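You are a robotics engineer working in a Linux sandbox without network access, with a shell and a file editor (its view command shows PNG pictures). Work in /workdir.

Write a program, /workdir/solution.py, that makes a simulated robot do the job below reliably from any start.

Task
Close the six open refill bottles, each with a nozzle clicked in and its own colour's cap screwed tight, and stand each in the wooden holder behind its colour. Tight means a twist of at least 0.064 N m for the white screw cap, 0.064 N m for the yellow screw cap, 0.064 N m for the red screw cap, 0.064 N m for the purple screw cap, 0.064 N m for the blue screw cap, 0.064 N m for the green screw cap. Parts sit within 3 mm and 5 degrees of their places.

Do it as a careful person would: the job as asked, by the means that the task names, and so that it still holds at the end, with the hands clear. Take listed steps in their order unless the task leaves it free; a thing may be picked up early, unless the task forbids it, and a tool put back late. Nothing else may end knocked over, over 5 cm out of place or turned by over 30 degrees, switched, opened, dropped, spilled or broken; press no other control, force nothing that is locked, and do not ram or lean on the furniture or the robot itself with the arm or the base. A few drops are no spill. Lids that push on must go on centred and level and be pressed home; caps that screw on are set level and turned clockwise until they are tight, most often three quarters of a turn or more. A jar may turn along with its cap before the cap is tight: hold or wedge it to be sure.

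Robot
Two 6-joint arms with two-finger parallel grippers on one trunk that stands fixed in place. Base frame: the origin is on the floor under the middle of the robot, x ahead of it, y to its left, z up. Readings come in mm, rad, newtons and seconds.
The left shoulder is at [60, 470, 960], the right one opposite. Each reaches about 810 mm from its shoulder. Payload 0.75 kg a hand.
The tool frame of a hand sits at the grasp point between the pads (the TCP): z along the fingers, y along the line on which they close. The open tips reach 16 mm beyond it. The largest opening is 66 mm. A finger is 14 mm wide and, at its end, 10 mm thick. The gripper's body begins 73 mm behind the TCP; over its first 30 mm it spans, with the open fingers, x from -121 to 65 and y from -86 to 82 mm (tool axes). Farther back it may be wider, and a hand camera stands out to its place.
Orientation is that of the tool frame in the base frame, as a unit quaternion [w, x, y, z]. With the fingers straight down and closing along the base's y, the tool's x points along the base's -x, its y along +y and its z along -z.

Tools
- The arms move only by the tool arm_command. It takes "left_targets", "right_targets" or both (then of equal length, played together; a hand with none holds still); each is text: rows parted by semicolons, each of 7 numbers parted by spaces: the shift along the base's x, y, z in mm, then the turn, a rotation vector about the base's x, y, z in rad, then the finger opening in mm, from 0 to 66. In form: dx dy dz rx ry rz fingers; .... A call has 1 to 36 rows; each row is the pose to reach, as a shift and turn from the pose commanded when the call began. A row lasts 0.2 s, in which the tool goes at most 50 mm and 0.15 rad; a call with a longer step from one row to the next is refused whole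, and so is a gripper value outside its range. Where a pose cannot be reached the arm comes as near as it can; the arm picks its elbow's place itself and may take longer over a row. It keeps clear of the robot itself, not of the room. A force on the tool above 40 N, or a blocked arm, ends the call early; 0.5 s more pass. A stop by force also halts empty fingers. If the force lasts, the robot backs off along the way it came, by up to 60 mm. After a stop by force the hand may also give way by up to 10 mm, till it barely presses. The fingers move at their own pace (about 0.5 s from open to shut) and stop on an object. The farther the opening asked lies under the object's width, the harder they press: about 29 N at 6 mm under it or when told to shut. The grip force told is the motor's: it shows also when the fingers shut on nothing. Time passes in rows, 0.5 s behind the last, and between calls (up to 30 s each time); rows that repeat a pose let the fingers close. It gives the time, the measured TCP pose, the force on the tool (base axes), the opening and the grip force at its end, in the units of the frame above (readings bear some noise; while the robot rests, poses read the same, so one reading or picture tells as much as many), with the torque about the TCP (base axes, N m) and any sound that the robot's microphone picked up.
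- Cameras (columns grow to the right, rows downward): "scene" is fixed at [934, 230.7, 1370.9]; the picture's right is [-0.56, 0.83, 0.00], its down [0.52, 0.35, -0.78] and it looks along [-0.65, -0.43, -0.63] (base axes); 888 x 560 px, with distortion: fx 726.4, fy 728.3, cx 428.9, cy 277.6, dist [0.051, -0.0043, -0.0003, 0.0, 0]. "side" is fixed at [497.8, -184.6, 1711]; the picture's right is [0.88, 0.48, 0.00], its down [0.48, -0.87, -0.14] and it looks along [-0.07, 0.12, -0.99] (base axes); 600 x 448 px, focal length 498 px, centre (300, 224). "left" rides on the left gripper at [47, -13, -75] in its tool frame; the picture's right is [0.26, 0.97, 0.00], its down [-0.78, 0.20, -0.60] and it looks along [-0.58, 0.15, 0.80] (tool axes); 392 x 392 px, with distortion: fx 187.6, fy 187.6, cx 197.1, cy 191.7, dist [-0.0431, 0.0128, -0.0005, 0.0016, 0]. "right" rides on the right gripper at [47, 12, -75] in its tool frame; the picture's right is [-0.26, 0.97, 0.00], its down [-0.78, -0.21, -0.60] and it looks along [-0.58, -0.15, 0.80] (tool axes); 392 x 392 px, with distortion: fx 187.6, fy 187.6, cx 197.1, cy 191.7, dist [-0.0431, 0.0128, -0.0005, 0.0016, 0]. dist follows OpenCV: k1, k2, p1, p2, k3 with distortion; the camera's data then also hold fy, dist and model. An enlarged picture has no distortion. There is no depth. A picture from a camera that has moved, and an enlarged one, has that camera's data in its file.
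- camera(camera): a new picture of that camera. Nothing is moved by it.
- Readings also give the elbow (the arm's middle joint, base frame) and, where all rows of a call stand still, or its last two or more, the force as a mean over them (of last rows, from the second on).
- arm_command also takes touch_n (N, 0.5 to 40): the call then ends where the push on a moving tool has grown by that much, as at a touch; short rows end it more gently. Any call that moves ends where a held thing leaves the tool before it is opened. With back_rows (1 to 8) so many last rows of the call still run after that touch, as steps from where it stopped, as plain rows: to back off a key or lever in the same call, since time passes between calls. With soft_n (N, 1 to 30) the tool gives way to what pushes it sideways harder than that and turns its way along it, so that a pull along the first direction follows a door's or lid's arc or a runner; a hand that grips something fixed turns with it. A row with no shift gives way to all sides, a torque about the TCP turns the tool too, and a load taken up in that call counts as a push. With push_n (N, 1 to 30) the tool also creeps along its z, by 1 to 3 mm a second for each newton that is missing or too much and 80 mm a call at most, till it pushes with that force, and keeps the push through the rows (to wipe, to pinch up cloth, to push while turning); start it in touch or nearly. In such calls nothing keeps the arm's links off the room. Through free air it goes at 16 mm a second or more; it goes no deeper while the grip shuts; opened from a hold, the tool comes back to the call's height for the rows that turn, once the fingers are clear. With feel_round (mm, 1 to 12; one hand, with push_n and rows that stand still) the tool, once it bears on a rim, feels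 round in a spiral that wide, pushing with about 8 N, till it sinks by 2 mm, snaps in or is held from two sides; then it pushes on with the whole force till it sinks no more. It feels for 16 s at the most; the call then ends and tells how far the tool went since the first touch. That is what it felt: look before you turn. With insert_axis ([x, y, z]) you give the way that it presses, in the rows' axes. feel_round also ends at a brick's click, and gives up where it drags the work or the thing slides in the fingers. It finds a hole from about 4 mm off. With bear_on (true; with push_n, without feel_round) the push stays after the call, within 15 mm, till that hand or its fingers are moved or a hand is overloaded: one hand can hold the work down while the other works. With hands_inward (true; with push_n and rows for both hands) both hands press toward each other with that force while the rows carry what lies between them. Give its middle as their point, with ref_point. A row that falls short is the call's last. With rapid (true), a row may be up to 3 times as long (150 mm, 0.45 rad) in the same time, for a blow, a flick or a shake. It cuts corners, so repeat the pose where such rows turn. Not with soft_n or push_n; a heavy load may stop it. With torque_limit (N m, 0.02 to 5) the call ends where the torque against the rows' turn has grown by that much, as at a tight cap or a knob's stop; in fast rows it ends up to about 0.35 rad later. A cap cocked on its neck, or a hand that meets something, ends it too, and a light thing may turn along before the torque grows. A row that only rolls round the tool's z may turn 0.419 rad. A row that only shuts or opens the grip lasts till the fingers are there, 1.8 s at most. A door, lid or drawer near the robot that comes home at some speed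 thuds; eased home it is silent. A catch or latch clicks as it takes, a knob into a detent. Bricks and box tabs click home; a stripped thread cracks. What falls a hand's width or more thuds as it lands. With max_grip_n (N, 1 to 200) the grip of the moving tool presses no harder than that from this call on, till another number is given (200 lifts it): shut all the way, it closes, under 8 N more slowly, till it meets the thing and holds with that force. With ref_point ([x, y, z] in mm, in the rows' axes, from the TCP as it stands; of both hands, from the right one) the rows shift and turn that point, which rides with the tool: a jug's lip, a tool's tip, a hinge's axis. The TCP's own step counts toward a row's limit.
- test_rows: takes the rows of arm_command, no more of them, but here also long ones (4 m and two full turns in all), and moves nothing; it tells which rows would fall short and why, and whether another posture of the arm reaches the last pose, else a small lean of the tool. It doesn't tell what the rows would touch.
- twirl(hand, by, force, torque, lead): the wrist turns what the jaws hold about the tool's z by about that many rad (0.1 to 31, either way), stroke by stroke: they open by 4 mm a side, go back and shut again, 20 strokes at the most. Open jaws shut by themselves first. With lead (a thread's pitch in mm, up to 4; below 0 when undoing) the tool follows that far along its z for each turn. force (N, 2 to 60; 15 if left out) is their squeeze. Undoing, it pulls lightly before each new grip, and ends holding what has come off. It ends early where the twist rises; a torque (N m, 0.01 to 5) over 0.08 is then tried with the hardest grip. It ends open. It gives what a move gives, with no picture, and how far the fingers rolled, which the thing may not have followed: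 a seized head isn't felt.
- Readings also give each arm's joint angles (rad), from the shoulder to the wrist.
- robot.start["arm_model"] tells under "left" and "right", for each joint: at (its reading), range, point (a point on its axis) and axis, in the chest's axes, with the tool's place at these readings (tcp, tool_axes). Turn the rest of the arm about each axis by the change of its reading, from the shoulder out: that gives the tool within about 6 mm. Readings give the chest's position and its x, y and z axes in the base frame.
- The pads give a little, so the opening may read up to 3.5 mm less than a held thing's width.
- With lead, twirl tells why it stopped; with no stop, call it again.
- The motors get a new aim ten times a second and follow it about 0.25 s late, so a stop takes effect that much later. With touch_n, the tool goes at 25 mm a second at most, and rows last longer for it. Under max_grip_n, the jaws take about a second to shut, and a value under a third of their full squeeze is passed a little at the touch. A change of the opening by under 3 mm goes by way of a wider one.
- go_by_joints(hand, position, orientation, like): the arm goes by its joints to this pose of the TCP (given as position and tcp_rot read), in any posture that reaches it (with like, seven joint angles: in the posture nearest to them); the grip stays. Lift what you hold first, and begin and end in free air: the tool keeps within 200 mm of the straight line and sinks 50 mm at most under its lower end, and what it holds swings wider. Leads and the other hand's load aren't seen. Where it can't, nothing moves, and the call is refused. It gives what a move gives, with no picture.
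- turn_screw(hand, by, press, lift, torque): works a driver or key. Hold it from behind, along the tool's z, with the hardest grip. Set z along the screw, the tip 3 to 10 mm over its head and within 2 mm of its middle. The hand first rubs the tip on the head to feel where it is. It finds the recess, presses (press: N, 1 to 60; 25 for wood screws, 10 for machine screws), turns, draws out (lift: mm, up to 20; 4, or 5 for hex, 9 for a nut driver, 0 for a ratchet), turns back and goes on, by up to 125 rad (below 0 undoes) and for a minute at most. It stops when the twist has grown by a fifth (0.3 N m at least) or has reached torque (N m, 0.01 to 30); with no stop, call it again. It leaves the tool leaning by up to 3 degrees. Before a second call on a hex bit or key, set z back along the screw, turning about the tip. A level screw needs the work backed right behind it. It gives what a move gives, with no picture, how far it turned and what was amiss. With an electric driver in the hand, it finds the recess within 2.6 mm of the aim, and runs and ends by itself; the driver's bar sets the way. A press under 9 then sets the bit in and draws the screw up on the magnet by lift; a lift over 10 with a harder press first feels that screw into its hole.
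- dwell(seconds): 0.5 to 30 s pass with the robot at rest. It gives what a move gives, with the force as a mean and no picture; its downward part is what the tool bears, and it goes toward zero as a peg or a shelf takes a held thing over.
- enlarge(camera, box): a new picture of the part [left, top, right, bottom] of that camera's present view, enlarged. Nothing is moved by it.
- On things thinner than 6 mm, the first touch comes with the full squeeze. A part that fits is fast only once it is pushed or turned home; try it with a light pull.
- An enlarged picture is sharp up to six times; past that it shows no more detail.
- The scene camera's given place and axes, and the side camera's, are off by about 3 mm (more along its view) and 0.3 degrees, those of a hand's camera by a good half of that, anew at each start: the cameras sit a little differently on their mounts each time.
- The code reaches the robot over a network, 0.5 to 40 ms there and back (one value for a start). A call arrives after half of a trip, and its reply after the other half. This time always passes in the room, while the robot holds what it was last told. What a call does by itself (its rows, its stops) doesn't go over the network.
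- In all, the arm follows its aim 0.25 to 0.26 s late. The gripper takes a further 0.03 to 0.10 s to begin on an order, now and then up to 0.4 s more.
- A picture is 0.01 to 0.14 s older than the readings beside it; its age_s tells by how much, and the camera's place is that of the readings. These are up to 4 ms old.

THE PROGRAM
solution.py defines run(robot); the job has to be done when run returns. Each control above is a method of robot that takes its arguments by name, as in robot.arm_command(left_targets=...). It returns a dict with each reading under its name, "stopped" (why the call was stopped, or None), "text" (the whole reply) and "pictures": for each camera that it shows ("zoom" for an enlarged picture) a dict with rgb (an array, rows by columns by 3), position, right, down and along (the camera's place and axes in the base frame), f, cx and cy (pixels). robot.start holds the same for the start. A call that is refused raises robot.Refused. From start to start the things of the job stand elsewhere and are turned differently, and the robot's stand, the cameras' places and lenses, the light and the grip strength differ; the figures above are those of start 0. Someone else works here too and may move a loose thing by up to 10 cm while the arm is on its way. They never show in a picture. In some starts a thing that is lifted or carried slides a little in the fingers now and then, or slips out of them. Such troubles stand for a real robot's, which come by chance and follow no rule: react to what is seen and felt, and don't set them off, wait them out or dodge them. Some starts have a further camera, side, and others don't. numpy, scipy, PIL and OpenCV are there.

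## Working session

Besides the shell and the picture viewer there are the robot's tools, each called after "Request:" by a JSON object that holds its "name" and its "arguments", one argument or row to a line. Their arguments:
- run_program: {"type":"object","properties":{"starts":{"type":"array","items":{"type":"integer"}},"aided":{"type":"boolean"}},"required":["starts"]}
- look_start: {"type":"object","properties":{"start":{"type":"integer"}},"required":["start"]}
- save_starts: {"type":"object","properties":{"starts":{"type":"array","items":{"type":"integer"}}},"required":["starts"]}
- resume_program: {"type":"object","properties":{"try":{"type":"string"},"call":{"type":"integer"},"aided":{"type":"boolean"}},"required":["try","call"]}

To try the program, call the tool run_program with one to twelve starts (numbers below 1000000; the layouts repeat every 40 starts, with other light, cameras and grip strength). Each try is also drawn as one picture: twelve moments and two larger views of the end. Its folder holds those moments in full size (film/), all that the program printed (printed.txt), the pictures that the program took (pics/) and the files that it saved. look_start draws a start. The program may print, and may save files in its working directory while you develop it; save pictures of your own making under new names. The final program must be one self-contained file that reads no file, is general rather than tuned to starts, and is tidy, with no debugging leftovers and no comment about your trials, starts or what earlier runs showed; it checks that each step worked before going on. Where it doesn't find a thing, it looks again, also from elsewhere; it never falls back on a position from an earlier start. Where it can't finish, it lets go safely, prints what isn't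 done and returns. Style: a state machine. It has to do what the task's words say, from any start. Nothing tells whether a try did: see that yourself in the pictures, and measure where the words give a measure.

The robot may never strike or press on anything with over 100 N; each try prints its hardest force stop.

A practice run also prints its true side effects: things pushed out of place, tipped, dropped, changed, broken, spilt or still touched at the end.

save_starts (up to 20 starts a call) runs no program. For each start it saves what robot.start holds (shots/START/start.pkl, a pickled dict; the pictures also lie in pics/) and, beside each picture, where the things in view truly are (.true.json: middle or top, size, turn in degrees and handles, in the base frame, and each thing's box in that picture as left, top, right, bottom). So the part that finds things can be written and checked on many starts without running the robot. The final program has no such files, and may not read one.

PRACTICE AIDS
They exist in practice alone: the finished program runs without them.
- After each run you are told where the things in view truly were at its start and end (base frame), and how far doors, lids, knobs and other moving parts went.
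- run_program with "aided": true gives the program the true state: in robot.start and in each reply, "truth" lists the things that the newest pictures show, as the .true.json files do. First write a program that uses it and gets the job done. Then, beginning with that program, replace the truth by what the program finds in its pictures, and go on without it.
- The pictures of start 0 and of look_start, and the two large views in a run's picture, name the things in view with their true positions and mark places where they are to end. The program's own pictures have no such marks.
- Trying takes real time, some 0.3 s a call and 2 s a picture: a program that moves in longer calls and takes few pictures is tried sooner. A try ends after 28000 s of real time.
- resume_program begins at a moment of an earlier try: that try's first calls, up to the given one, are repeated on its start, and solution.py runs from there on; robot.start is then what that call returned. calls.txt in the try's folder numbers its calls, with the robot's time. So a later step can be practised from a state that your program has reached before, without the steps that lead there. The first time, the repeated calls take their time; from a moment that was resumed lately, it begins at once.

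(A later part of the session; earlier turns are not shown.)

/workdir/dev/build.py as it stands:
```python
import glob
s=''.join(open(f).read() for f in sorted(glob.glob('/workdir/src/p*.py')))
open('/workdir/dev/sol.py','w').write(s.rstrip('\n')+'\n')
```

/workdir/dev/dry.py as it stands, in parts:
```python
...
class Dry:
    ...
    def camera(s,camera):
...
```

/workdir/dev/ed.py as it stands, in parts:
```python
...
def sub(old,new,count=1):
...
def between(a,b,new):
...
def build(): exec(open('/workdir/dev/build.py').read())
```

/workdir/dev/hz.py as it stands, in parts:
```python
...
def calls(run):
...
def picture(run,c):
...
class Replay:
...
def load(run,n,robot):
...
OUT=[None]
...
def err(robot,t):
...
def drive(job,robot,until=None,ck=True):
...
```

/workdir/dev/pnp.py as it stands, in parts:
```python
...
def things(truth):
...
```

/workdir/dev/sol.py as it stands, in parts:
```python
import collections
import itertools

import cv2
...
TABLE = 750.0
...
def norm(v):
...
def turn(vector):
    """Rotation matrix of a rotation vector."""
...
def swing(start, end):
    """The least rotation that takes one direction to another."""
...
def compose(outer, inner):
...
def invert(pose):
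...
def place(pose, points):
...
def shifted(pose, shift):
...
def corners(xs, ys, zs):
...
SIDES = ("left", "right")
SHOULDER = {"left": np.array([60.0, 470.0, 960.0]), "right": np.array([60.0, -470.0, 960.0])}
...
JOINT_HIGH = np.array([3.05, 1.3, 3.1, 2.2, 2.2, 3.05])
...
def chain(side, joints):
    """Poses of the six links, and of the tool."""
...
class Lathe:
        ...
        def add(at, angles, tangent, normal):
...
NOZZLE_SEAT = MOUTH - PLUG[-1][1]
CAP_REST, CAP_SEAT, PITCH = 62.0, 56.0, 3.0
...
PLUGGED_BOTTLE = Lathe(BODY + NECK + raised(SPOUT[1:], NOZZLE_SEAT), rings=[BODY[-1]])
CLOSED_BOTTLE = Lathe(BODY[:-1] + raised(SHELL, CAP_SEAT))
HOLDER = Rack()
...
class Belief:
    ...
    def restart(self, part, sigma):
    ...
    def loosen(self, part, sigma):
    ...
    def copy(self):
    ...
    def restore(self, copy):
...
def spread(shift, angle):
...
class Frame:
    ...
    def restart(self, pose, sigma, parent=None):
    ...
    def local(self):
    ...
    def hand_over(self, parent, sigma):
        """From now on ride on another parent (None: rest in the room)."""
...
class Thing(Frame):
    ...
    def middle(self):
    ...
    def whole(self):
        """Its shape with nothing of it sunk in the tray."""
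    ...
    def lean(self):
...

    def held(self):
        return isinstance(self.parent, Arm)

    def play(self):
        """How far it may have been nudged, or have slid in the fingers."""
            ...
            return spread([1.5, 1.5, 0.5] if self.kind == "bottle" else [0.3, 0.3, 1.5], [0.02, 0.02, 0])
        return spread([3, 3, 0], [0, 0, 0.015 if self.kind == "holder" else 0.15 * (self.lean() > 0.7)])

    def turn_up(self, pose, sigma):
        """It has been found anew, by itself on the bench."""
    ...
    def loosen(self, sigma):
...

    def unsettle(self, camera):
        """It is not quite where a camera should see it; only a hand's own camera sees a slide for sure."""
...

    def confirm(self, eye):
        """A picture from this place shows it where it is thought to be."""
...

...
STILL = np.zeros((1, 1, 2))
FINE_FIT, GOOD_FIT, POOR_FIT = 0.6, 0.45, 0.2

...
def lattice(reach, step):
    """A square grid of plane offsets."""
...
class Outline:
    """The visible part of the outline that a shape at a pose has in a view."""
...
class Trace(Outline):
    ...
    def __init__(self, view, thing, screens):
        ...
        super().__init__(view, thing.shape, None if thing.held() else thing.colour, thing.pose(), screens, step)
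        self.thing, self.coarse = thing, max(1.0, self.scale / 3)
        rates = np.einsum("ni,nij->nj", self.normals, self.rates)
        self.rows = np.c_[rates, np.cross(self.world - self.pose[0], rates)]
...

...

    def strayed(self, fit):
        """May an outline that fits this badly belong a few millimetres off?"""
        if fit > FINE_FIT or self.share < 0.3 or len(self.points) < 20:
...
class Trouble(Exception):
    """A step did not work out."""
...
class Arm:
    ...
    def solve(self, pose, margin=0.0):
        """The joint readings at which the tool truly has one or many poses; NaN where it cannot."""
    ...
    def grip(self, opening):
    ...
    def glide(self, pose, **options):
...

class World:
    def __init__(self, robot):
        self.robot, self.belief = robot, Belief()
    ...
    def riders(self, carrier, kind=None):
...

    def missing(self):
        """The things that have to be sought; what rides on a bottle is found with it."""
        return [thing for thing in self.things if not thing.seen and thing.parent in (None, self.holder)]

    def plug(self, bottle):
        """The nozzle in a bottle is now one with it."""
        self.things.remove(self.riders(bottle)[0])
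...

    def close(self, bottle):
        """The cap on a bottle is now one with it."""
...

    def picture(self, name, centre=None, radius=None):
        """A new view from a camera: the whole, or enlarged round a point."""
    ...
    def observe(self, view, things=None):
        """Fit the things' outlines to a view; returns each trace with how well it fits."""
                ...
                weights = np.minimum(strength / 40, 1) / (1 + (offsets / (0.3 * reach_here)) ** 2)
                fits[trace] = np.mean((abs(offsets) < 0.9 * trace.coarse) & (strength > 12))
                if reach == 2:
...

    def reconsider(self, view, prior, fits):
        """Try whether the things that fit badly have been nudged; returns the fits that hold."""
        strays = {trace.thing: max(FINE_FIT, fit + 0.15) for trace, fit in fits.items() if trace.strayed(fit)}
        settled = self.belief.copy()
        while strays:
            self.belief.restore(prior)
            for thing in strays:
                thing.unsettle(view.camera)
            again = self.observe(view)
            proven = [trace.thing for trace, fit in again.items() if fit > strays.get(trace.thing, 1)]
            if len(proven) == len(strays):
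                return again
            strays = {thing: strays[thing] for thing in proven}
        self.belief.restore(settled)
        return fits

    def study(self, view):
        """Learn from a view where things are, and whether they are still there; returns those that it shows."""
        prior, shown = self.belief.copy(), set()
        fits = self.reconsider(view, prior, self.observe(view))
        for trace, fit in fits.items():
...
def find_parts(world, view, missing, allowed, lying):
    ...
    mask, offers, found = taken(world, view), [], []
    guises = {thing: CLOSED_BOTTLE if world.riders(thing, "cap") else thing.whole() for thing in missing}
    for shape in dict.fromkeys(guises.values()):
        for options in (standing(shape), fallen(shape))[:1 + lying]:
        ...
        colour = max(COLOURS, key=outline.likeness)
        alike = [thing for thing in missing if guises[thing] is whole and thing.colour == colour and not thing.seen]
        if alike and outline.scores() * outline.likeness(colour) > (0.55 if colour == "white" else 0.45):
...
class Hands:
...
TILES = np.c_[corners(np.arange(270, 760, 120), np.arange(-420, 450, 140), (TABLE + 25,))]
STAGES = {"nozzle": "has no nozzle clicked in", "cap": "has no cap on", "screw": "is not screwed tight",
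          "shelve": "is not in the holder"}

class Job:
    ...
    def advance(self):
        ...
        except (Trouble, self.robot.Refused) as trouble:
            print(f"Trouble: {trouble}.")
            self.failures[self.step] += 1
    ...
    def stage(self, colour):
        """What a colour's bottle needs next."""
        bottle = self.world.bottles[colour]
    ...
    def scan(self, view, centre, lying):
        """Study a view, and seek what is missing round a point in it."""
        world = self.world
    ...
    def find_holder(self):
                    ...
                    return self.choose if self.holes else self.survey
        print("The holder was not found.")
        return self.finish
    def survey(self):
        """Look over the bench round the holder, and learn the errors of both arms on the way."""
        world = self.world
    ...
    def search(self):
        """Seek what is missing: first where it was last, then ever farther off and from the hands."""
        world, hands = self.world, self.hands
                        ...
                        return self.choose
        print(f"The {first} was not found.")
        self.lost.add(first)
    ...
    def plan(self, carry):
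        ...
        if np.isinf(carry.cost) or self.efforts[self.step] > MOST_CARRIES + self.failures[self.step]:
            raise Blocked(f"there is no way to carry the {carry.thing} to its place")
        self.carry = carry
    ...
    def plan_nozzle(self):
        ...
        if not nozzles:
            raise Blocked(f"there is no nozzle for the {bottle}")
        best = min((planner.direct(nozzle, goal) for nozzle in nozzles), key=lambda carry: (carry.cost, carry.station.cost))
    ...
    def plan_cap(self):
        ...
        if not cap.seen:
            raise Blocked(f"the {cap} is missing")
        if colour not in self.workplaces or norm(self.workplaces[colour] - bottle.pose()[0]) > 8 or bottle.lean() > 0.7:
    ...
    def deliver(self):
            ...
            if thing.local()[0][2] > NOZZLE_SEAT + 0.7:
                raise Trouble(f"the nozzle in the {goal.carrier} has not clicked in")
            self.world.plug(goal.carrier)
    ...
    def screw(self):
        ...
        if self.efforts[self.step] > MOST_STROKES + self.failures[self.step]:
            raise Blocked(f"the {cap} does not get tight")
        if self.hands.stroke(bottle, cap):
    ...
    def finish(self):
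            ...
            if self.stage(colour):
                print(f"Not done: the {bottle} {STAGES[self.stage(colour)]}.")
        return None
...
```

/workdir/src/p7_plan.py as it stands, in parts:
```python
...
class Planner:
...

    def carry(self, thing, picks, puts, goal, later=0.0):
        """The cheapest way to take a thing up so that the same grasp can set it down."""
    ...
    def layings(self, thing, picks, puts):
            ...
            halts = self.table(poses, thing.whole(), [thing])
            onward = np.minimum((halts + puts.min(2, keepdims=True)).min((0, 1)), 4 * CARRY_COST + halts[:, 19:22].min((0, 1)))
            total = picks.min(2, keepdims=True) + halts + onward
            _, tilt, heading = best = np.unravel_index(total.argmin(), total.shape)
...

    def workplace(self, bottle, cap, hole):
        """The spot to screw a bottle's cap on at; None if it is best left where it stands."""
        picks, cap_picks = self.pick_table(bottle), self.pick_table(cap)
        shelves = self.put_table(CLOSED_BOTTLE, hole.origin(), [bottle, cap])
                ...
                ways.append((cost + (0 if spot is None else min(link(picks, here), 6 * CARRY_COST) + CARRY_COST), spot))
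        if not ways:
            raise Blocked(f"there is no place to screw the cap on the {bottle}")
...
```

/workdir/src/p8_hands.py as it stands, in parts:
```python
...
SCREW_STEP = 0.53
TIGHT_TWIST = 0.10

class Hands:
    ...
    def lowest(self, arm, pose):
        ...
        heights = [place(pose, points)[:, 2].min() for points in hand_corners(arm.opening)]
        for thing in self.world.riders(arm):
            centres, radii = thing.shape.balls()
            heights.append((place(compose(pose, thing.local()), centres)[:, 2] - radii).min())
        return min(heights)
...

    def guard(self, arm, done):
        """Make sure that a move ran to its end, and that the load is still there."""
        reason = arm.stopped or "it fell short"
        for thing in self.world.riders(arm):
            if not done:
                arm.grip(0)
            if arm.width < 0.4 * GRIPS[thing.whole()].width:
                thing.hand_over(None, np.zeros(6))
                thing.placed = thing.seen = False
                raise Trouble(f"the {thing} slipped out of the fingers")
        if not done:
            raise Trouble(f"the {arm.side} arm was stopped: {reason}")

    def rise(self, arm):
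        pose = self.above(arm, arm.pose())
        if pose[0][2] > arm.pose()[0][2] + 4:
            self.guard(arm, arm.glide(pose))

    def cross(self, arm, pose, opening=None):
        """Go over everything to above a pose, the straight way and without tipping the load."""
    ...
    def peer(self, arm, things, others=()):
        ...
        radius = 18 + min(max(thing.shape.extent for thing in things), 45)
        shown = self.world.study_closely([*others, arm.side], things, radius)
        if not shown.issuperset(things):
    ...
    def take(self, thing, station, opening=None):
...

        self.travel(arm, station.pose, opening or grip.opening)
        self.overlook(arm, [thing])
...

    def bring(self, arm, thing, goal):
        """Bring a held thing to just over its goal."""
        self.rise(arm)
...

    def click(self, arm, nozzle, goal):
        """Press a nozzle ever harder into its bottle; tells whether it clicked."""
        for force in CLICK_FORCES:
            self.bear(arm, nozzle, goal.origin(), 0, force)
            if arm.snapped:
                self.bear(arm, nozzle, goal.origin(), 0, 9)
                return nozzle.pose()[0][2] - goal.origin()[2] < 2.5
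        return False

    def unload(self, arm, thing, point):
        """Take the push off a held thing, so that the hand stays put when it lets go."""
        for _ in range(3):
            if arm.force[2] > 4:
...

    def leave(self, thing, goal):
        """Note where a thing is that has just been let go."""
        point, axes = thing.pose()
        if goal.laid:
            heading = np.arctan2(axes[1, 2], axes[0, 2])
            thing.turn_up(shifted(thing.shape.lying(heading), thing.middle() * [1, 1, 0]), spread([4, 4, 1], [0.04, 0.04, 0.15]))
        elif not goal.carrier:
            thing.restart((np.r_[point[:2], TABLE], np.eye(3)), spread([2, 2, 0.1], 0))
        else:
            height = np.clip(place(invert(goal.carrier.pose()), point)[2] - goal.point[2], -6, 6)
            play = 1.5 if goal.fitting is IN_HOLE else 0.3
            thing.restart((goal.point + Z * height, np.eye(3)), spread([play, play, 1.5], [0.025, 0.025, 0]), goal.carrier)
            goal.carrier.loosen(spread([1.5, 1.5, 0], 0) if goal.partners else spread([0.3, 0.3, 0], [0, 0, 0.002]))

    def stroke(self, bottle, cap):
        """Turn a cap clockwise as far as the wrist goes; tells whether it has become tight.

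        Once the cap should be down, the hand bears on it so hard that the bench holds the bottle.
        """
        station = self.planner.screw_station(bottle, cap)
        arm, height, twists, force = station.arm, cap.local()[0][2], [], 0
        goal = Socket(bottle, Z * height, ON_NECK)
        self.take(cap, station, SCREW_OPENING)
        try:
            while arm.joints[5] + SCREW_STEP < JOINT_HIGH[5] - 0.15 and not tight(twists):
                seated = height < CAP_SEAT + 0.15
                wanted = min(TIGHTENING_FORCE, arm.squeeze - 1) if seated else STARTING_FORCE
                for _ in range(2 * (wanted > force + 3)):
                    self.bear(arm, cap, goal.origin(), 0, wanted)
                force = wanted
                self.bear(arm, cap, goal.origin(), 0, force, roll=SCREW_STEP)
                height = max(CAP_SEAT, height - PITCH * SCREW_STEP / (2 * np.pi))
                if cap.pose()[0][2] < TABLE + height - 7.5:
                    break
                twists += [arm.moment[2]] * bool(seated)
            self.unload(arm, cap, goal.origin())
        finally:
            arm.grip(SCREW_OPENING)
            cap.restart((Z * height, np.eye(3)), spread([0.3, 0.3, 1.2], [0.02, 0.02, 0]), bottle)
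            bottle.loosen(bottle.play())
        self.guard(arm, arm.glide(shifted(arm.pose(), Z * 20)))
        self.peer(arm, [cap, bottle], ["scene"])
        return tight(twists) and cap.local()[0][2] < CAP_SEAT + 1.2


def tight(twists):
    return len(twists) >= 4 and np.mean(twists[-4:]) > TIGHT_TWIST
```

```bash
cd /workdir/dev; python3 - <<'EOF'
from hz import *
C=calls('029_2'); last=None
for n,c in sorted(C.items()):
    r=c[3]
    if isinstance(r,str) or 'truth' not in r: continue
    for x in r['truth']:
        if x['name']=='purple screw cap':
            if last is None or norm(np.subtract(x['centre'],last[0]))>3: print(n,x['centre'],x['yaw'],'last seen',last and last[1],r.get('clock'))
            last=(x['centre'],n)
EOF
grep '^==' ../runs/029_start2/trace.txt | sed -n '20,60p' | cut -c1-60 | tr '\n' ';'; grep -n 'pC' ../runs/029_start2/trace.txt | sed -n '1,400p' | awk '{for(i=1;i<=NF;i++) if($i ~ /^pC/) printf "%s:%s ", $3,$i}' | tail -c 900; python3 hz.py 029_1 846 847
```

```text
1 [356.0, -357.0, 770.0] -96.0 last seen None 3.1
718 [335.0, -361.0, 770.0] -95.0 last seen 717 814.3
719 [326.0, -363.0, 770.0] -96.0 last seen 718 None
720 [305.0, -366.0, 770.0] -96.0 last seen 719 815.9
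== 239 deliver ('green', 'nozzle') t=287 real=559 cpu=104;== 263 plan_cap ('white', 'cap') t=311 real=616 cpu=113;== 263 take ('white', 'cap') t=311 real=619 cpu=116;== 272 deliver ('white', 'cap') t=323 real=636 cpu=118;== 298 screw ('white', 'screw') t=345 real=683 cpu=125;== 326 screw ('white', 'screw') t=379 real=735 cpu=130;== 355 screw ('white', 'screw') t=417 real=801 cpu=136;== 381 plan_shelving ('white', 'shelve') t=454 real=862 cpu=;== 381 take ('white', 'shelve') t=454 real=863 cpu=144;== 395 deliver ('white', 'shelve') t=469 real=880 cpu=147;== 413 plan_cap ('yellow', 'cap') t=487 real=919 cpu=153;== 413 take ('yellow', 'cap') t=487 real=922 cpu=156;== 423 deliver ('yellow', 'cap') t=502 real=939 cpu=157;== 461 screw ('yellow', 'screw') t=533 real=992 cpu=162;== 490 screw ('yellow', 'screw') t=566 real=1041 cpu=165;== 521 screw ('yellow', 'screw') t=604 real=1096 cpu=168;== 552 plan_shelving ('yellow', 'shelve') t=642 real=1155 cp;== 552 take ('yellow', 'shelve') t=642 real=1156 cpu=170;== 561 deliver ('yellow', 'shelve') t=652 real=1168 cpu=171;== 582 plan_cap ('red', 'cap') t=667 real=1200 cpu=175;== 582 take ('red', 'cap') t=667 real=1201 cpu=177;== 591 deliver ('red', 'cap') t=678 real=1213 cpu=178;== 649 screw ('red', 'screw') t=730 real=1293 cpu=183;== 683 screw ('red', 'screw') t=765 real=1343 cpu=186;== 710 screw ('red', 'screw') t=799 real=1385 cpu=188;== 740 plan_shelving ('red', 'shelve') t=836 real=1431 cpu=1;== 740 take ('red', 'shelve') t=836 real=1431 cpu=191;== 745 recover ('red', 'shelve') t=843 real=1439 cpu=192;== 745 search ('red', 'shelve') t=843 real=1439 cpu=192;== 749 plan_shelving ('red', 'shelve') t=846 real=1446 cpu=1;== 749 take ('red', 'shelve') t=846 real=1446 cpu=194;== 757 deliver ('red', 'shelve') t=854 real=1457 cpu=196;== 758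 recover ('red', 'shelve') t=856 real=1460 cpu=196;== 758 search ('red', 'shelve') t=856 real=1460 cpu=196;12 11:pC76 12:pC81~ 12:pC81~ 17:pC61 18:pC56 21:pC75 24:pC84 25:pC67 H:[0.7:pC:[0.7 30:pC79 31:pC21~ 31:pC49~ 40:pC92~ 70:pC84 71:pC18~ 82:pC96~ 108:pC77~ 108:pC77~ 108:pC81~ 109:pC26 109:pC48 113:pC44~ 116:pC59~ 116:pC61~ 118:pC92 119:pC46~ 119:pC46~ 121:pC29~ 123:pC72 126:pC33~ 127:pC57 141:pC31~ 142:pC74 145:pC84 146:pC28~ 146:pC76~ 155:pC54~ 199:pC11~ 200:pC73~ 207:pC74 209:pC86 233:pC77 234:pC80~ 241:pC81~ 301:pC68 326:pC66~ 330:pC77~ 355:pC40~ 359:pC59~ 399:pC79~ 595:pC92 596:pC90~ 598:pC97~ 599:pC33~ 599:pC36~ 600:pC80 602:pC87~ 603:pC47 619:pC85~ 620:pC74 636:pC80~ 637:pC79 649:pC71 652:pC75 653:pC93~ 655:pC87~ 657:pC99~ 682:pC79~ 683:pC63~ 687:pC72 688:pC95~ 690:pC86~ 692:pC91~ 709:pC81~ 710:pC71~ 714:pC76 715:pC95~ 717:pC85~ 719:pC0~ 739:pC0~ 740:pC0 743:pC0 744:pC0~ 745:pC0 747:pC0 747:pC75 748:pC73 749:pC71 H:[0.8:pC:[1.4 751:pC85 752:pC77~ 754:pC57~ 756:pC68~ H:[0.8:pC:[1.4 
```

View /workdir/view/a.jpg

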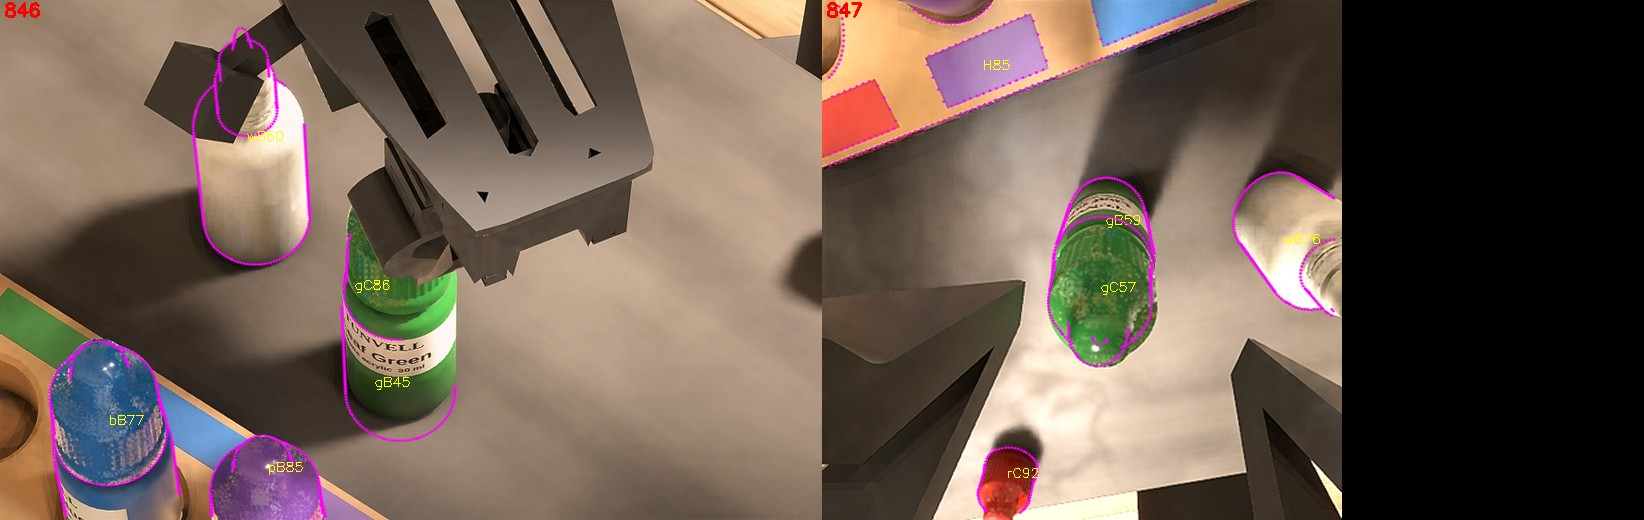

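```bash
cd /workdir/dev; cp -r ../src /tmp/src_029; cat > /tmp/e1.py <<'EOF'
import sys; sys.path.insert(0,'/workdir/dev')
from ed import *
# direction-sensitive fit
sub("FINE_FIT, GOOD_FIT, POOR_FIT = 0.6, 0.45, 0.2","FINE_FIT, GOOD_FIT, POOR_FIT = 0.58, 0.42, 0.19")
sub("""        self.thing, self.coarse = thing, max(1.0, self.scale / 3)
""","""        self.thing, self.screens, self.coarse = thing, screens, max(1.0, self.scale / 3)
""")
sub('''    def strayed(self, fit):
''','''    def agreement(self, matched):
        """How much of the outline is matched: in all, and across the direction in which it is least."""
        share, normals, prior = matched.mean(), self.normals, 4 * np.eye(2)
        ratio = np.linalg.solve(normals.T @ normals + prior, normals[matched].T @ normals[matched] + share * prior)
        return np.sqrt(share * abs(np.linalg.eigvals(ratio)).min())

    def slid(self):
        """The pose between the pads that suits the edges best, if a held thing has slid or swung far."""
        tool, (point, axes) = self.thing.parent.pose(), self.thing.local()
        shifts, found = np.insert(lattice(4, 1).reshape(-1, 2), 1, 0, axis=1), []
        for angle, run in itertools.product(np.arange(-4, 5) * 3.5 / self.shape.extent, range(-8, 25, 8)):
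            pose = compose((np.zeros(3), turn(Y * angle)), (point - axes[:, 2] * run, axes))
            outline = Outline(self.view, self.shape, None, compose(tool, pose), self.screens)
            if outline.share > 0.5 * self.share and len(outline.points) > 15:
                scores = outline.scores(np.tensordot(shifts @ tool[1].T, outline.rates, (1, 2)))
                found.append((scores.max() - 0.05 * abs(angle), shifted(pose, shifts[scores.argmax()])))
        pose = max(found, key=lambda entry: entry[0], default=(0, (point, axes)))[1]
        return pose if norm(gap(pose, (point, axes)) / spread(3, 0.1)) > 1 else None

    def strayed(self, fit):
''')
sub("fits[trace] = np.mean((abs(offsets) < 0.9 * trace.coarse) & (strength > 12))","fits[trace] = trace.agreement((abs(offsets) < 0.9 * trace.coarse) & (strength > 12))")
between("    def reconsider(self","    def study(self",'''    def reconsider(self, view, prior, fits):
        """Try whether the things that fit badly have been nudged or have slid; returns the fits that hold."""
        slides = {trace.thing: trace.slid() for trace, fit in fits.items()
                  if trace.thing.parent is view.camera.parent and trace.thing.held() and fit < FINE_FIT + 0.08}
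        strays = {trace.thing: max(FINE_FIT - 0.08 * trace.thing.held(), fit + 0.14) for trace, fit in fits.items()
                  if slides.get(trace.thing) or trace.strayed(fit)}
        settled = self.belief.copy()
        while strays:
            self.belief.restore(prior)
            for thing in strays:
                thing.unsettle(view.camera, slides.get(thing))
            again = self.observe(view)
            proven = [trace.thing for trace, fit in again.items() if fit > strays.get(trace.thing, 1)]
            if len(proven) == len(strays):
                return again
            strays = {thing: strays[thing] for thing in proven}
        self.belief.restore(settled)
        return fits

''')
between("    def unsettle(self","    def confirm(self",'''    def unsettle(self, camera, guess=None):
        """It is not quite where a camera should see it; only a hand's own camera sees a slide for sure."""
        if guess:
            self.belief.mean[self.part] = gap(guess, self.origin)
        if self.held() and camera is not self.parent.camera:
            self.belief.loosen(self.parent.slack, 2.5 * SLACK)
            self.loosen(0.4 * self.play())
        else:
            self.loosen(self.play())

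''')
sub("""        return spread([3, 3, 0], [0, 0, 0.015 if self.kind == "holder" else 0.15 * (self.lean() > 0.7)])
""","""        if self.lies():
            return spread(3, [0.08, 0.08, 0.15])
        return spread([3, 3, 0], [0, 0, 0.015 * (self.kind == "holder")])
""")
sub('''    def held(self):
        return isinstance''','''    def lies(self):
        return self.lean() > 0.7

    def held(self):
        return isinstance''')
between("    def missing(self)","    def plug(self",'''    def missing(self):
        """The things that have to be sought; what rides on another is first looked for with it."""
        return [thing for thing in self.things
                if not (thing.seen or thing.held()) and (not thing.parent or thing.parent.seen)]

''')
between("    def close(self","    def picture(self",'''    def join(self, bottle):
        """The cap on a bottle is now one with it."""
        self.things.remove(self.caps[bottle.colour])
        bottle.shape = CLOSED_BOTTLE

    def part(self, bottle):
        """A bottle's cap is a thing of its own again, to be screwed further."""
        cap, bottle.shape = self.caps[bottle.colour], PLUGGED_BOTTLE
        cap.restart((Z * (CAP_SEAT + 1.5), np.eye(3)), ON_THREAD * 2, bottle)
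        cap.seen, cap.misses = True, 0
        self.things.append(cap)

''')
sub('''class World:
''','''ON_THREAD = spread([0.3, 0.3, 0.8], [0.02, 0.02, 0])


class World:
''')
build()
EOF
python3 /tmp/e1.py; grep -n "lean() [<>] 0.7" ../src/*.py | cut -c1-170; python3 - <<'EOF'
import json,glob
for n in (16,17,32):
    f=sorted(glob.glob('/workdir/shots/%d/**/*scene*.true.json'%n,recursive=True))[0]
    t=json.load(open(f)); t=t if isinstance(t,list) else t.get('things',t)
    print(n,[(x.get('centre') or x.get('middle'),x.get('tilt')) for x in t if 'nozzle' in x['name']])
EOF
```

```text
../src/p3_belief.py:111:        return self.lean() > 0.7
../src/p7_plan.py:70:    if thing.lean() < 0.7:
../src/p7_plan.py:162:        foot = thing.pose()[0][2] if thing.lean() < 0.7 else TABLE
../src/p7_plan.py:239:            if thing.lean() > 0.7 and np.isinf(min(way.cost for way in ways)):
../src/p8_hands.py:121:        offset = compose(invert((thing.pose()[0], thing.pose()[1] if thing.lean() > 0.7 else np.eye(3))), station.pose)
../src/p8_hands.py:125:            return shifted(compose((point, axes if thing.lean() > 0.7 else np.eye(3)), offset), Z * height)
../src/p9_job.py:154:        if bottle.lean() > 0.7:
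../src/p9_job.py:174:        if colour not in self.workplaces or norm(self.workplaces[colour] - bottle.pose()[0]) > 8 or bottle.lean() > 0.7:
16 [([451.0, -221.0, 770.0], 0), ([455.0, -255.0, 770.0], 0), ([412.0, -293.0, 756.0], 98), ([485.0, -218.0, 770.0], 0), ([488.0, -252.0, 770.0], 0)]
17 [([454.0, -311.0, 770.0], 0), ([451.0, -345.0, 770.0], 0), ([445.0, -430.0, 756.0], 98), ([487.0, -313.0, 770.0], 0), ([485.0, -347.0, 770.0], 0)]
32 [([508.0, -231.0, 770.0], 0), ([506.0, -265.0, 770.0], 0), ([456.0, -299.0, 756.0], 98), ([542.0, -233.0, 770.0], 0), ([539.0, -267.0, 770.0], 0)]
```

```bash
cd /workdir/dev; cat > /tmp/e2.py <<'EOF'
import sys; sys.path.insert(0,'/workdir/dev')
from ed import *
sub("    if thing.lean() < 0.7:\n        return standing_grasps","    if not thing.lies():\n        return standing_grasps")
sub("foot = thing.pose()[0][2] if thing.lean() < 0.7 else TABLE","foot = TABLE if thing.lies() else thing.pose()[0][2]")
sub("if thing.lean() > 0.7 and np.isinf(min","if thing.lies() and np.isinf(min")
between("        offset = compose(invert((thing.pose()[0], thing","        self.travel(arm, station.pose",'''
        def frame():
            return thing.pose() if thing.lies() else (thing.pose()[0], np.eye(3))

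        def aim(height):
            return shifted(compose(frame(), offset), Z * height)

        offset = compose(invert(frame()), station.pose)
''')
between("    def guard(self","    def rise(self",'''    def guard(self, arm, done):
        """Make sure that a move ran to its end, and that the load is still there."""
        reason = arm.stopped or "it fell short"
        for thing in self.world.riders(arm):
            if not done:
                arm.grip(0)
            if arm.width < 1.5:
                self.forget(thing)
                arm.grip(GRIPS[thing.shape].opening)
                raise Trouble(f"the {thing} slipped out of the fingers")
        if not done:
            raise Trouble(f"the {arm.side} arm was stopped: {reason}")

    def forget(self, thing):
        """A thing has left the hand, and may be anywhere below it."""
        thing.hand_over(None, np.zeros(6))
        thing.placed = thing.seen = False

''')
sub("""        for thing in self.world.riders(arm):
            axes = swing(axes @ thing.local()[1][:, 2], Z if thing.kind == "bottle" else axes @ thing.local()[1][:, 2]) @ axes
""","""        for bottle in self.world.riders(arm, "bottle"):
            axes = swing(axes @ bottle.local()[1][:, 2], Z) @ axes
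""")
sub("shown = self.world.study_closely([*others, arm.side], things, radius)","shown = self.world.study_closely([arm.side, *others], things, radius)")
between("    def click(self","    def unload(self",'''    def click(self, arm, nozzle, goal):
        """Press a nozzle ever harder into its bottle; tells whether it clicked."""
        for force in CLICK_FORCES:
            self.bear(arm, nozzle, goal.origin(), 0, force)
            if arm.snapped:
                self.bear(arm, nozzle, goal.origin(), 0, 9)
                return self.height(nozzle, goal) < 2.5
            if self.height(nozzle, goal) < -6:
                break
        return False

''')
sub('''    def bring(self, arm, thing, goal):
''','''    def set_down(self, thing, spot):
        """Lower a held thing by feel alone till it rests on something, and let go."""
        arm, goal = thing.parent, Spot(spot)
        self.travel(arm, self.planner.put_pose(thing, goal))
        self.home_in(arm, self.aim(thing, goal, 30), 3.0)
        for mark in range(26, -9, -4):
            if not self.sink(arm, thing, goal, mark, 0):
                break
        self.unload(arm, thing, spot)
        arm.grip(GRIPS[thing.shape].opening)
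        self.leave(thing, goal)
        thing.seen = False
        self.rise(arm)

    def bring(self, arm, thing, goal):
''')
between("    def leave(self","    def stroke(self",'''    def leave(self, thing, goal):
        """Note where a thing is that has just been let go."""
        (point, axes), carrier = thing.pose(), goal.carrier
        if goal.laid:
            pose = shifted(thing.shape.lying(np.arctan2(axes[1, 2], axes[0, 2])), thing.middle() * [1, 1, 0])
            thing.turn_up(pose, spread([4, 4, 1], [0.04, 0.04, 0.15]))
        elif not carrier:
            thing.restart((np.r_[point[:2], TABLE], np.eye(3)), spread([2, 2, 0.1], 0))
        else:
            height = np.clip(place(invert(carrier.pose()), point)[2] - goal.point[2], -6, 6)
            play = 1.5 if goal.fitting is IN_HOLE else 0.3
            thing.restart((goal.point + Z * height, np.eye(3)), spread([play, play, 1.5], [0.025, 0.025, 0]), carrier)
            carrier.loosen(carrier.play() * (0.5 if goal.partners else 0.1))

''')
between("    def stroke(self",None,'''    def stroke(self, bottle, cap):
        """Turn a cap clockwise as far as the wrist goes; tells whether it has become tight.

        Once the cap is nearly down, the hand bears on it so hard that the bench holds the bottle.
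        """
        station = self.planner.screw_station(bottle, cap)
        arm, height, twists, force = station.arm, max(CAP_SEAT, cap.local()[0][2]), [], 0
        goal = Socket(bottle, Z * height, ON_NECK)
        self.take(cap, station, SCREW_OPENING)
        try:
            while arm.joints[5] + SCREW_STEP < JOINT_HIGH[5] - 0.15 and not tight(twists):
                seated = height < CAP_SEAT + 0.8
                wanted = min(TIGHTENING_FORCE, arm.squeeze - 1.5) if seated else STARTING_FORCE
                for _ in range(2 * (wanted > force + 3)):
                    self.bear(arm, cap, goal.origin(), 0, wanted)
                force = wanted
                self.bear(arm, cap, goal.origin(), 0, force, roll=SCREW_STEP)
                height = max(CAP_SEAT, height - PITCH * SCREW_STEP / (2 * np.pi))
                if cap.pose()[0][2] < TABLE + height - 7.5:
                    break
                twists += [arm.moment[2]] * bool(seated)
            self.unload(arm, cap, goal.origin())
        finally:
            arm.grip(SCREW_OPENING)
            cap.restart((Z * height, np.eye(3)), ON_THREAD, bottle)
            bottle.loosen(bottle.play())
        self.guard(arm, arm.glide(shifted(arm.pose(), Z * 20)))
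        self.peer(arm, [cap, bottle], ["scene"])
        return tight(twists) and cap.local()[0][2] < CAP_SEAT + 2.2


def tight(twists):
    return len(twists) >= 5 and np.mean(twists[-5:]) > TIGHT_TWIST


''')
sub("TIGHT_TWIST = 0.10","TIGHT_TWIST = 0.09")
# searching with more than one guise
between("    guises = {thing: CLOSED_BOTTLE","    for shape in dict.fromkeys",'''    guises = {thing: [thing.whole()] + [CLOSED_BOTTLE] * len(world.riders(thing, "cap")) for thing in missing}
''')
sub("for shape in dict.fromkeys(guises.values()):","for shape in dict.fromkeys(sum(guises.values(), [])):")
sub("if guises[thing] is whole and thing.colour","if whole in guises[thing] and thing.colour")
sub("    def workplace(self, bottle, cap, hole):","    def workplace(self, bottle, hole, cap=None):")
between("        picks, cap_picks = self.pick_table(bottle)","        if not ways:",'''        picks, cap_picks = self.pick_table(bottle), cap and self.pick_table(cap)
        shelves = self.put_table(CLOSED_BOTTLE, hole.origin(), [bottle, cap])
        ways = []
        for spot in [None] * (not bottle.lies()) + self.spots([bottle]):
            origin = bottle.pose()[0] if spot is None else spot
            cost = self.screw_costs(origin, [bottle]).min()
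            if np.isfinite(cost):
                here = self.put_table(CLOSED_BOTTLE, origin, [bottle])
                cost += min(link(here, shelves), 6 * CARRY_COST)
                cost += min(link(cap_picks, here), 4 * CARRY_COST) if cap else 0
                cost += 0 if spot is None else min(link(picks, here), 6 * CARRY_COST) + CARRY_COST
                ways.append((cost, spot))
''')
sub("""            onward = np.minimum((halts + puts.min(2, keepdims=True)).min((0, 1)), 4 * CARRY_COST + halts[:, 19:22].min((0, 1)))
""","""            onward = (halts + puts.min(2, keepdims=True)).min((0, 1))
            onward = np.minimum(onward, 4 * CARRY_COST + halts[:, 19:22].min((0, 1)))
""")
sub('''    def carry(self, thing, picks''','''    def nearest_spots(self, thing):
        return sorted(self.spots([thing]), key=lambda spot: norm(spot - thing.middle()))

    def carry(self, thing, picks''')
build()
EOF
python3 /tmp/e2.py; cat > ../src/p9_job.py <<'EOF'
# ---------------------------------------------------------------------------
# The job, as a state machine: each state does its part and returns the next.
# ---------------------------------------------------------------------------

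PATIENCE = 7
MOST_CARRIES = 6
MOST_STROKES = 7
TILES = corners(np.arange(270, 760, 120), np.arange(-420, 450, 140), (TABLE + 25,))
STAGES = {"nozzle": "has no nozzle clicked in", "cap": "has no cap on", "screw": "is not screwed tight",
          "shelve": "is not in the holder"}


class Job:
    """A step is a colour with the stage that its bottle has come to."""

    def __init__(self, robot):
        self.robot, self.world = robot, World(robot)
        self.planner = Planner(self.world)
        self.hands = Hands(self.world, self.planner)
        self.labels, self.holes, self.workplaces = np.zeros((6, 4)), {}, {}
        self.step = self.carry = None
        self.failures, self.efforts = collections.Counter(), collections.Counter()
        self.blocked, self.lost, self.tightened = set(), set(), set()
        self.inspected = False
        self.state = self.find_holder

    def advance(self):
        try:
            self.state = self.state()
        except (Trouble, self.robot.Refused) as trouble:
            print(f"Trouble: {trouble}.")
            self.failures[self.step] += 1
            if isinstance(trouble, Blocked):
                self.blocked.add(self.step)
            hopeless = self.failures[self.step] > PATIENCE + 3 or self.failures.total() > 10 * PATIENCE
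            self.state = self.give_up if hopeless else self.recover

    def stage(self, colour):
        """What a colour's bottle needs next."""
        bottle = self.world.bottles[colour]
        if colour in self.tightened:
            return None if bottle.seen and bottle.parent is self.world.holder else "shelve"
        if bottle.shape is CLOSED_BOTTLE or self.world.riders(bottle, "cap"):
            return "screw"
        return "cap" if bottle.shape is PLUGGED_BOTTLE else "nozzle"

    def sought(self):
        return [thing for thing in self.world.missing() if thing not in self.lost]

    def scan(self, view, centre, lying):
        """Study a view, and seek what is missing round a point in it."""
        world = self.world
        world.study(view)
        parts = [thing for thing in self.sought() if thing is not world.holder]
        if parts and find_parts(world, view, parts, norm(BENCH - centre[:2]) < 150, lying):
            world.study(view)
        shown, bare = bareness(world, view)
        self.planner.shown += shown
        self.planner.bare += bare
        if world.holder.seen and not self.holes:
            self.labels += label_samples(world, view)

    def nearest_arm(self, point):
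        held = self.world.held()
        return held[0].parent if held else self.world.arms[min(SIDES, key=lambda side: norm(point - SHOULDER[side]))]

    def park(self):
        for arm in self.world.arms.values():
            self.hands.park(arm)

    def undertake(self, carry):
        """Settle on a carry, unless the step has had too many."""
        self.efforts[self.step] += 1
        if np.isinf(carry.cost) or self.efforts[self.step] > MOST_CARRIES + self.failures[self.step]:
            raise Blocked(f"there is no way to carry the {carry.thing} to its place")
        self.carry, self.inspected = carry, False
        return self.take

    def undertake_aside(self, thing):
        """Settle on a carry that stands a thing on the bench near by."""
        spots = self.planner.nearest_spots(thing)
        if not spots:
            raise Blocked(f"there is no room for the {thing}")
        return self.undertake(min((self.planner.route(thing, Spot(spot)) for spot in spots[:12:4]),
                                  key=lambda carry: carry.cost))

    def check_place(self, bottle):
        """A bottle that does not stand upright on its hole's floor does not count as shelved."""
        hole = self.holes[bottle.colour]
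        if bottle.parent is hole.carrier and (norm(bottle.pose()[0] - hole.origin()) > 4 or bottle.lean() > 0.08):
            bottle.hand_over(None, np.zeros(6))
            raise Trouble(f"the {bottle} does not stand properly in the holder")

    # The states ---------------------------------------------------------------

    def find_holder(self):
        world, hands = self.world, self.hands
        self.park()
        views = itertools.chain((world.picture(name) for name in world.fixed),
                                (world.picture(self.nearest_arm(tile).side) for tile in TILES[14:21]
                                 if hands.outlook(self.nearest_arm(tile), tile, 0)))
        for view in views:
            score, pose = find_holder(world, view)
            if score > 0.55:
                world.holder.turn_up(pose, spread([8, 8, 0.1], [0, 0, 0.03]))
                if world.holder in world.study(view):
                    return self.choose if self.holes else self.survey
        print("The holder was not found.")
        return self.give_up

    def survey(self):
        """Look over the bench round the holder, and learn the errors of both arms on the way."""
        world, holder = self.world, self.world.holder
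        front, along = place(holder.pose(), np.array([-70.0, -40.0, 25.0])), holder.pose()[1][:, 1]
        for centre in (front + along * run for run in (0, -170, 170)):
            for name in world.fixed:
                self.scan(world.picture(name, centre, 130), centre, False)
        for arm, inward in zip(world.arms.values(), (1, -1)):
            for run, swivel in ((60, 0), (150, 1.0), (0, -1.0)):
                centre = front + along * run * inward
                if self.hands.outlook(arm, centre, swivel * inward):
                    world.study(world.picture(arm.side))
                    self.scan(world.picture(arm.side, centre, 130), centre, False)
        holes = {colour: Socket(holder, HOLDER.holes[index] * [1, 1, 0] + Z * HOLDER.floor, IN_HOLE)
                 for colour, index in label_order(self.labels).items()}
        reach = {colour: min(norm(holes[colour].origin() - point) for point in SHOULDER.values()) for colour in holes}
        self.holes = {colour: holes[colour] for colour in sorted(holes, key=reach.get, reverse=True)}
        self.planner.take_stock()
        return self.choose

    def search(self):
        """Seek what is missing: first where it was last, then ever farther off and from the hands."""
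        world, hands = self.world, self.hands
        if world.holder in self.sought():
            return self.find_holder
        first = self.sought()[0]
        focus = first.middle() if first.witnesses else world.holder.middle()
        focus = np.r_[focus[:2], TABLE + 25]
        tiles = [focus, *sorted(TILES, key=lambda tile: norm(tile - focus))]
        self.park()
        for lying, by_hand, centres in ((False, False, tiles[:1]), (True, False, tiles[:1]), (True, True, tiles[:1]),
                                        (True, False, tiles[1:]), (True, True, tiles[1:22])):
            for index, centre in enumerate(centres):
                arm = self.nearest_arm(centre)
                if by_hand and not hands.outlook(arm, centre, 0.8 * (index % 3 - 1) * (index > 0)):
                    continue
                for name in [arm.side] if by_hand else world.fixed:
                    self.scan(world.picture(name, centre, 130), centre, lying)
                    if first.seen:
                        world.study_closely(world.fixed, [first], 50)
                    if first.seen:
                        self.planner.take_stock()
                        return self.choose
        print(f"The {first} was not found.")
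        self.lost.add(first)
        self.hands.forget(first)
        return self.choose

    def choose(self):
        world = self.world
        if self.sought():
            return self.search
        if world.held():
            return self.deliver
        steps = [(colour, self.stage(colour)) for colour in self.holes if world.bottles[colour].seen]
        steps = [step for step in steps if step[1] and step not in self.blocked and self.failures[step] < PATIENCE]
        if not steps:
            return self.finish if self.inspected else self.inspect
        self.step = min(steps, key=lambda step: step[1] != "nozzle")
        return {"nozzle": self.plan_nozzle, "cap": self.plan_cap,
                "screw": self.plan_screwing, "shelve": self.plan_shelving}[self.step[1]]

    def plan_nozzle(self):
        world, planner = self.world, self.planner
        bottle = world.bottles[self.step[0]]
        if bottle.lies():
            return self.undertake_aside(bottle)
        goal = Socket(bottle, Z * NOZZLE_SEAT, IN_MOUTH)
        nozzles = world.riders(bottle) or [thing for thing in world.riders(None, "nozzle") if thing.seen]
        if not nozzles:
            raise Blocked(f"there is no nozzle for the {bottle}")
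        best = min((planner.direct(nozzle, goal) for nozzle in nozzles),
                   key=lambda carry: (carry.cost, carry.station.cost))
        return self.undertake(best if best.cost < 6 * CARRY_COST else planner.route(best.thing, goal))

    def plan_cap(self):
        colour, planner = self.step[0], self.planner
        bottle, cap = self.world.bottles[colour], self.world.caps[colour]
        if not cap.seen:
            raise Blocked(f"the {cap} is missing")
        if bottle.lies() or norm(self.workplaces.get(colour, 0) - bottle.pose()[0]) > 8:
            spot = planner.workplace(bottle, self.holes[colour], cap)
            self.workplaces[colour] = bottle.pose()[0] if spot is None else spot
            if spot is not None:
                return self.undertake(planner.route(bottle, Spot(spot)))
        return self.undertake(planner.route(cap, Socket(bottle, Z * CAP_REST, ON_NECK)))

    def plan_screwing(self):
        """A bottle whose cap cannot be turned where it stands is moved; a cap that is loose comes off first."""
        colour, world, planner = self.step[0], self.world, self.planner
        bottle, cap = world.bottles[colour], world.caps[colour]
        if not bottle.lies() and np.isfinite(planner.screw_costs(bottle.pose()[0], [bottle, cap]).min()):
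            return self.screw
        if bottle.shape is not CLOSED_BOTTLE:
            if not bottle.lies() and cap.local()[0][2] > CAP_REST - 1:
                self.workplaces.pop(colour, None)
                return self.undertake_aside(cap)
            world.join(bottle)
        return self.undertake(planner.route(bottle, Spot(planner.workplace(bottle, self.holes[colour]))))

    def plan_shelving(self):
        return self.undertake(self.planner.route(self.world.bottles[self.step[0]], self.holes[self.step[0]]))

    def take(self):
        self.hands.take(self.carry.thing, self.carry.station)
        return self.deliver

    def deliver(self):
        thing, goal = self.carry.thing, self.carry.goal
        self.hands.put(thing, goal)
        self.blocked.clear()
        if goal.fitting is IN_MOUTH and thing in self.world.things:
            if thing.local()[0][2] > NOZZLE_SEAT + 0.7:
                raise Trouble(f"the nozzle in the {goal.carrier} has not clicked in")
            self.world.plug(goal.carrier)
        elif goal.fitting is IN_HOLE:
            self.check_place(thing)
        return self.choose

    def screw(self):
        bottle, cap = self.world.bottles[self.step[0]], self.world.caps[self.step[0]]
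        self.efforts[self.step, "strokes"] += 1
        if self.efforts[self.step, "strokes"] > MOST_STROKES + self.failures[self.step]:
            raise Blocked(f"the {cap} does not get tight")
        if bottle.shape is CLOSED_BOTTLE:
            self.world.part(bottle)
        if self.hands.stroke(bottle, cap):
            self.world.join(bottle)
            self.tightened.add(bottle.colour)
        return self.choose

    def recover(self):
        """Get the hands up and clear after a trouble; a load that keeps failing is set down, to be taken anew."""
        for arm in self.world.arms.values():
            self.hands.rise(arm)
        if self.world.held() and (self.step in self.blocked or self.failures[self.step] >= 3):
            return self.put_aside
        return self.choose if self.holes else self.find_holder

    def put_aside(self):
        for thing in self.world.held():
            self.hands.put_aside(thing)
        self.blocked.discard(self.step)
        return self.choose

    def inspect(self):
        """A last look at the holder, from the fixed cameras and from a hand."""
        world, holder = self.world, self.world.holder
        self.inspected = True
        self.park()
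        for centre in (place(holder.pose(), np.array([0.0, run, 50.0])) for run in (-70, 70)):
            for name in world.fixed:
                world.study(world.picture(name, centre, 110))
        arm = self.nearest_arm(holder.middle())
        if self.hands.outlook(arm, holder.middle(), 0):
            world.study(world.picture(arm.side))
        for bottle in world.riders(holder):
            self.check_place(bottle)
        return self.choose

    def give_up(self):
        """Let go of a load on the bench, or failing that as low as the arm will go."""
        for thing in self.world.held():
            for attempt in (self.hands.put_aside, self.hands.let_go):
                with contextlib.suppress(Trouble, self.robot.Refused):
                    if thing.held():
                        attempt(thing)
        return self.finish

    def finish(self):
        with contextlib.suppress(Trouble, self.robot.Refused):
            self.park()
        for colour, bottle in self.world.bottles.items():
            if self.stage(colour):
                print(f"Not done: the {bottle} {STAGES[self.stage(colour)]}.")
        return None


def run(robot):
    job = Job(robot)
    while job.state:
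        job.advance()
EOF
cat > /tmp/e3.py <<'EOF'
import sys; sys.path.insert(0,'/workdir/dev')
from ed import *
sub("import collections\n","import collections\nimport contextlib\n")
between("    def set_down(self","    def bring(self",'''    def put_aside(self, thing):
        """Set a held thing down on the nearest free place, by feel alone."""
        arm = thing.parent
        goals = (Spot(spot) for spot in self.planner.nearest_spots(thing))
        goal = next((goal for goal in goals if np.isfinite(self.planner.put_costs(thing, goal).min())), None)
        if not goal:
            raise Trouble(f"there is no room to set the {thing} down")
        self.travel(arm, self.planner.put_pose(thing, goal))
        self.home_in(arm, self.aim(thing, goal, 30), 3.0)
        self.let_go(thing)

    def let_go(self, thing):
        """Lower a held thing till it rests on something, and open the fingers."""
        arm, goal = thing.parent, Spot(np.r_[thing.pose()[0][:2], TABLE])
        for mark in np.arange(self.height(thing, goal) - 4, -9, -4):
            if not self.sink(arm, thing, goal, mark, 0):
                break
        self.unload(arm, thing, goal.origin())
        arm.grip(GRIPS[thing.shape].opening)
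        self.leave(thing, goal)
        thing.seen = False
        self.rise(arm)

''')
build()
EOF
python3 /tmp/e3.py; cat > /tmp/chk.py <<'EOF'
from hz import *
def prep(job): job.tightened={c for c,b in job.world.bottles.items() if b.shape is CLOSED_BOTTLE}; job.inspected=False
OUT[0]=sys.stdout
R=Replay('029_1',584); job=load('029_1',580,R); prep(job); job.state=job.deliver; drive(job,R,ck=False)
b=job.world.bottles['purple']; print(b.local(),err(R,b))
EOF
PYTHONPATH=. python3 /tmp/chk.py
```

```text
Traceback (most recent call last):
  File "/tmp/chk.py", line 1, in <module>
    from hz import *
  File "/workdir/dev/hz.py", line 4, in <module>
    import sol
  File "/workdir/dev/sol.py", line 5, in <module>
    import cv2
ModuleNotFoundError: No module named 'cv2'
```

```bash
cd /workdir/dev; PYTHONPATH=.:$PYTHONPATH python3 /tmp/chk.py
```

```text
== 580 deliver ('purple', 'shelve') t=0 real=0 cpu=1
  put purple bottle to holder [491.  38. 756.]
    pic 582 left f482 H82~ yB86~ gB63~ pB36 wB74~ rC94~ gC100~
    pic 582 left f482 H84~ yB86~ gB75 pB80 wB76~ rC94~ gC84~
DIVERGED at 584 arm_command logged camera
END 584 real=3 cpu=4
(array([-20.67,  -0.13,  89.1 ]), array([[ 0.3 ,  0.91,  0.29],
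       [ 0.95, -0.31,  0.  ],
       [ 0.09,  0.28, -0.96]])) pB:[-0.4 -1.4 -1.6]t1/1
```

```bash
cd /workdir/dev; cat > /tmp/mem.py <<'EOF'
from hz import *
import resource
print(resource.getrusage(0).ru_maxrss/1e3)
R=Replay('029_3',459); print(resource.getrusage(0).ru_maxrss/1e3); job=load('029_3',451,R); job.tightened=set(); job.state=job.search; OUT[0]=sys.stdout; drive(job,R,ck=False)
print(resource.getrusage(0).ru_maxrss/1e3)
EOF
PYTHONPATH=.:$PYTHONPATH python3 /tmp/mem.py | cut -c1-150; free -m; nproc; df -h /workdir | tail -1; du -sh /workdir/runs; echo $OMP_NUM_THREADS
```

```text
97.876
129.128
== 451 search ('purple', 'cap') t=0 real=0 cpu=1
    pic 453 scene f1778 gB0~ bB81 pB70 wB71 yC86 gC80 bC90
    pic 453 scene f1778 gB0~ bB81 pB71 wB71 yC86 gC80 bC90 pC33
    pic 453 scene f1778 gB0~ bB81 pB71 wB71 yC86 gC80 bC90 pC33
    pic 454 scene f3508 bB77~ yC78~ pC20
    pic 454 scene f3508 bB77~ yC78~ pC20
    pic 455 side f3676 bB36~ yC80 pC0
    pic 455 side f3676 bB24~ yC80 pC0
    pic 456 side f2279 bB75 pB77 yC84 gC76 bC63~ pC0
    pic 457 scene f1778 gB0~ bB82 pB71 wB71 yC86 gC78 bC89 pC34
    pic 457 scene f1778 gB0~ bB82 pB71 wB71 yC86 gC78 bC89 pC34
    pic 457 scene f1778 gB0~ bB82 pB71 wB71 yC86 gC78 bC91 pC60
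    pic 458 scene f3508 bB77~ yC81 gC22~ pC55
    pic 458 scene f3508 bB77~ yC81 gC26~ pC55
    pic 459 side f3676 yC78 gC53 pC61
  world H:[-0.6 -1.1 -0.0]t0/0w8 rB:[0.2 -1.4 -0.0]t0/0w9 yB:[-1.2 -0.7 -0.0]t0/0w7 gB:[-0.0 -1.3 0.1]t0/0w8 bB:[-0.1 -1.0 0.1]t0/0w10 pB:[-0.1 -1.3 0
  arm left [-5.4   5.34 -4.38 -6.93 -2.81  7.9 ] [1.45 5.08 0.4 ] mount [ 2.29  0.38 -0.46]
  arm right [ -7.92   5.44  -4.02 -13.8   29.55  16.26] [ 3.78  2.05 -1.95] mount [-0.11  0.32  0.9 ]
== 459 plan_screwing ('red', 'screw') t=510 real=15 cpu=21
== 459 take ('red', 'screw') t=510 real=18 cpu=24
  take red bottle left at [534.  -2. 756.] tilt 32 q [-0.78  0.94  0.92 -0.02  0.73  0.07] cost 0.6
END 460 real=18 cpu=24
235.46
               total        used        free      shared  buff/cache   available
Mem:            3987         339        3474          13         401        3648
Swap:              0           0           0
2
/dev/vda        252G  4.0G   78G   5% /
1.6G	/workdir/runs
```

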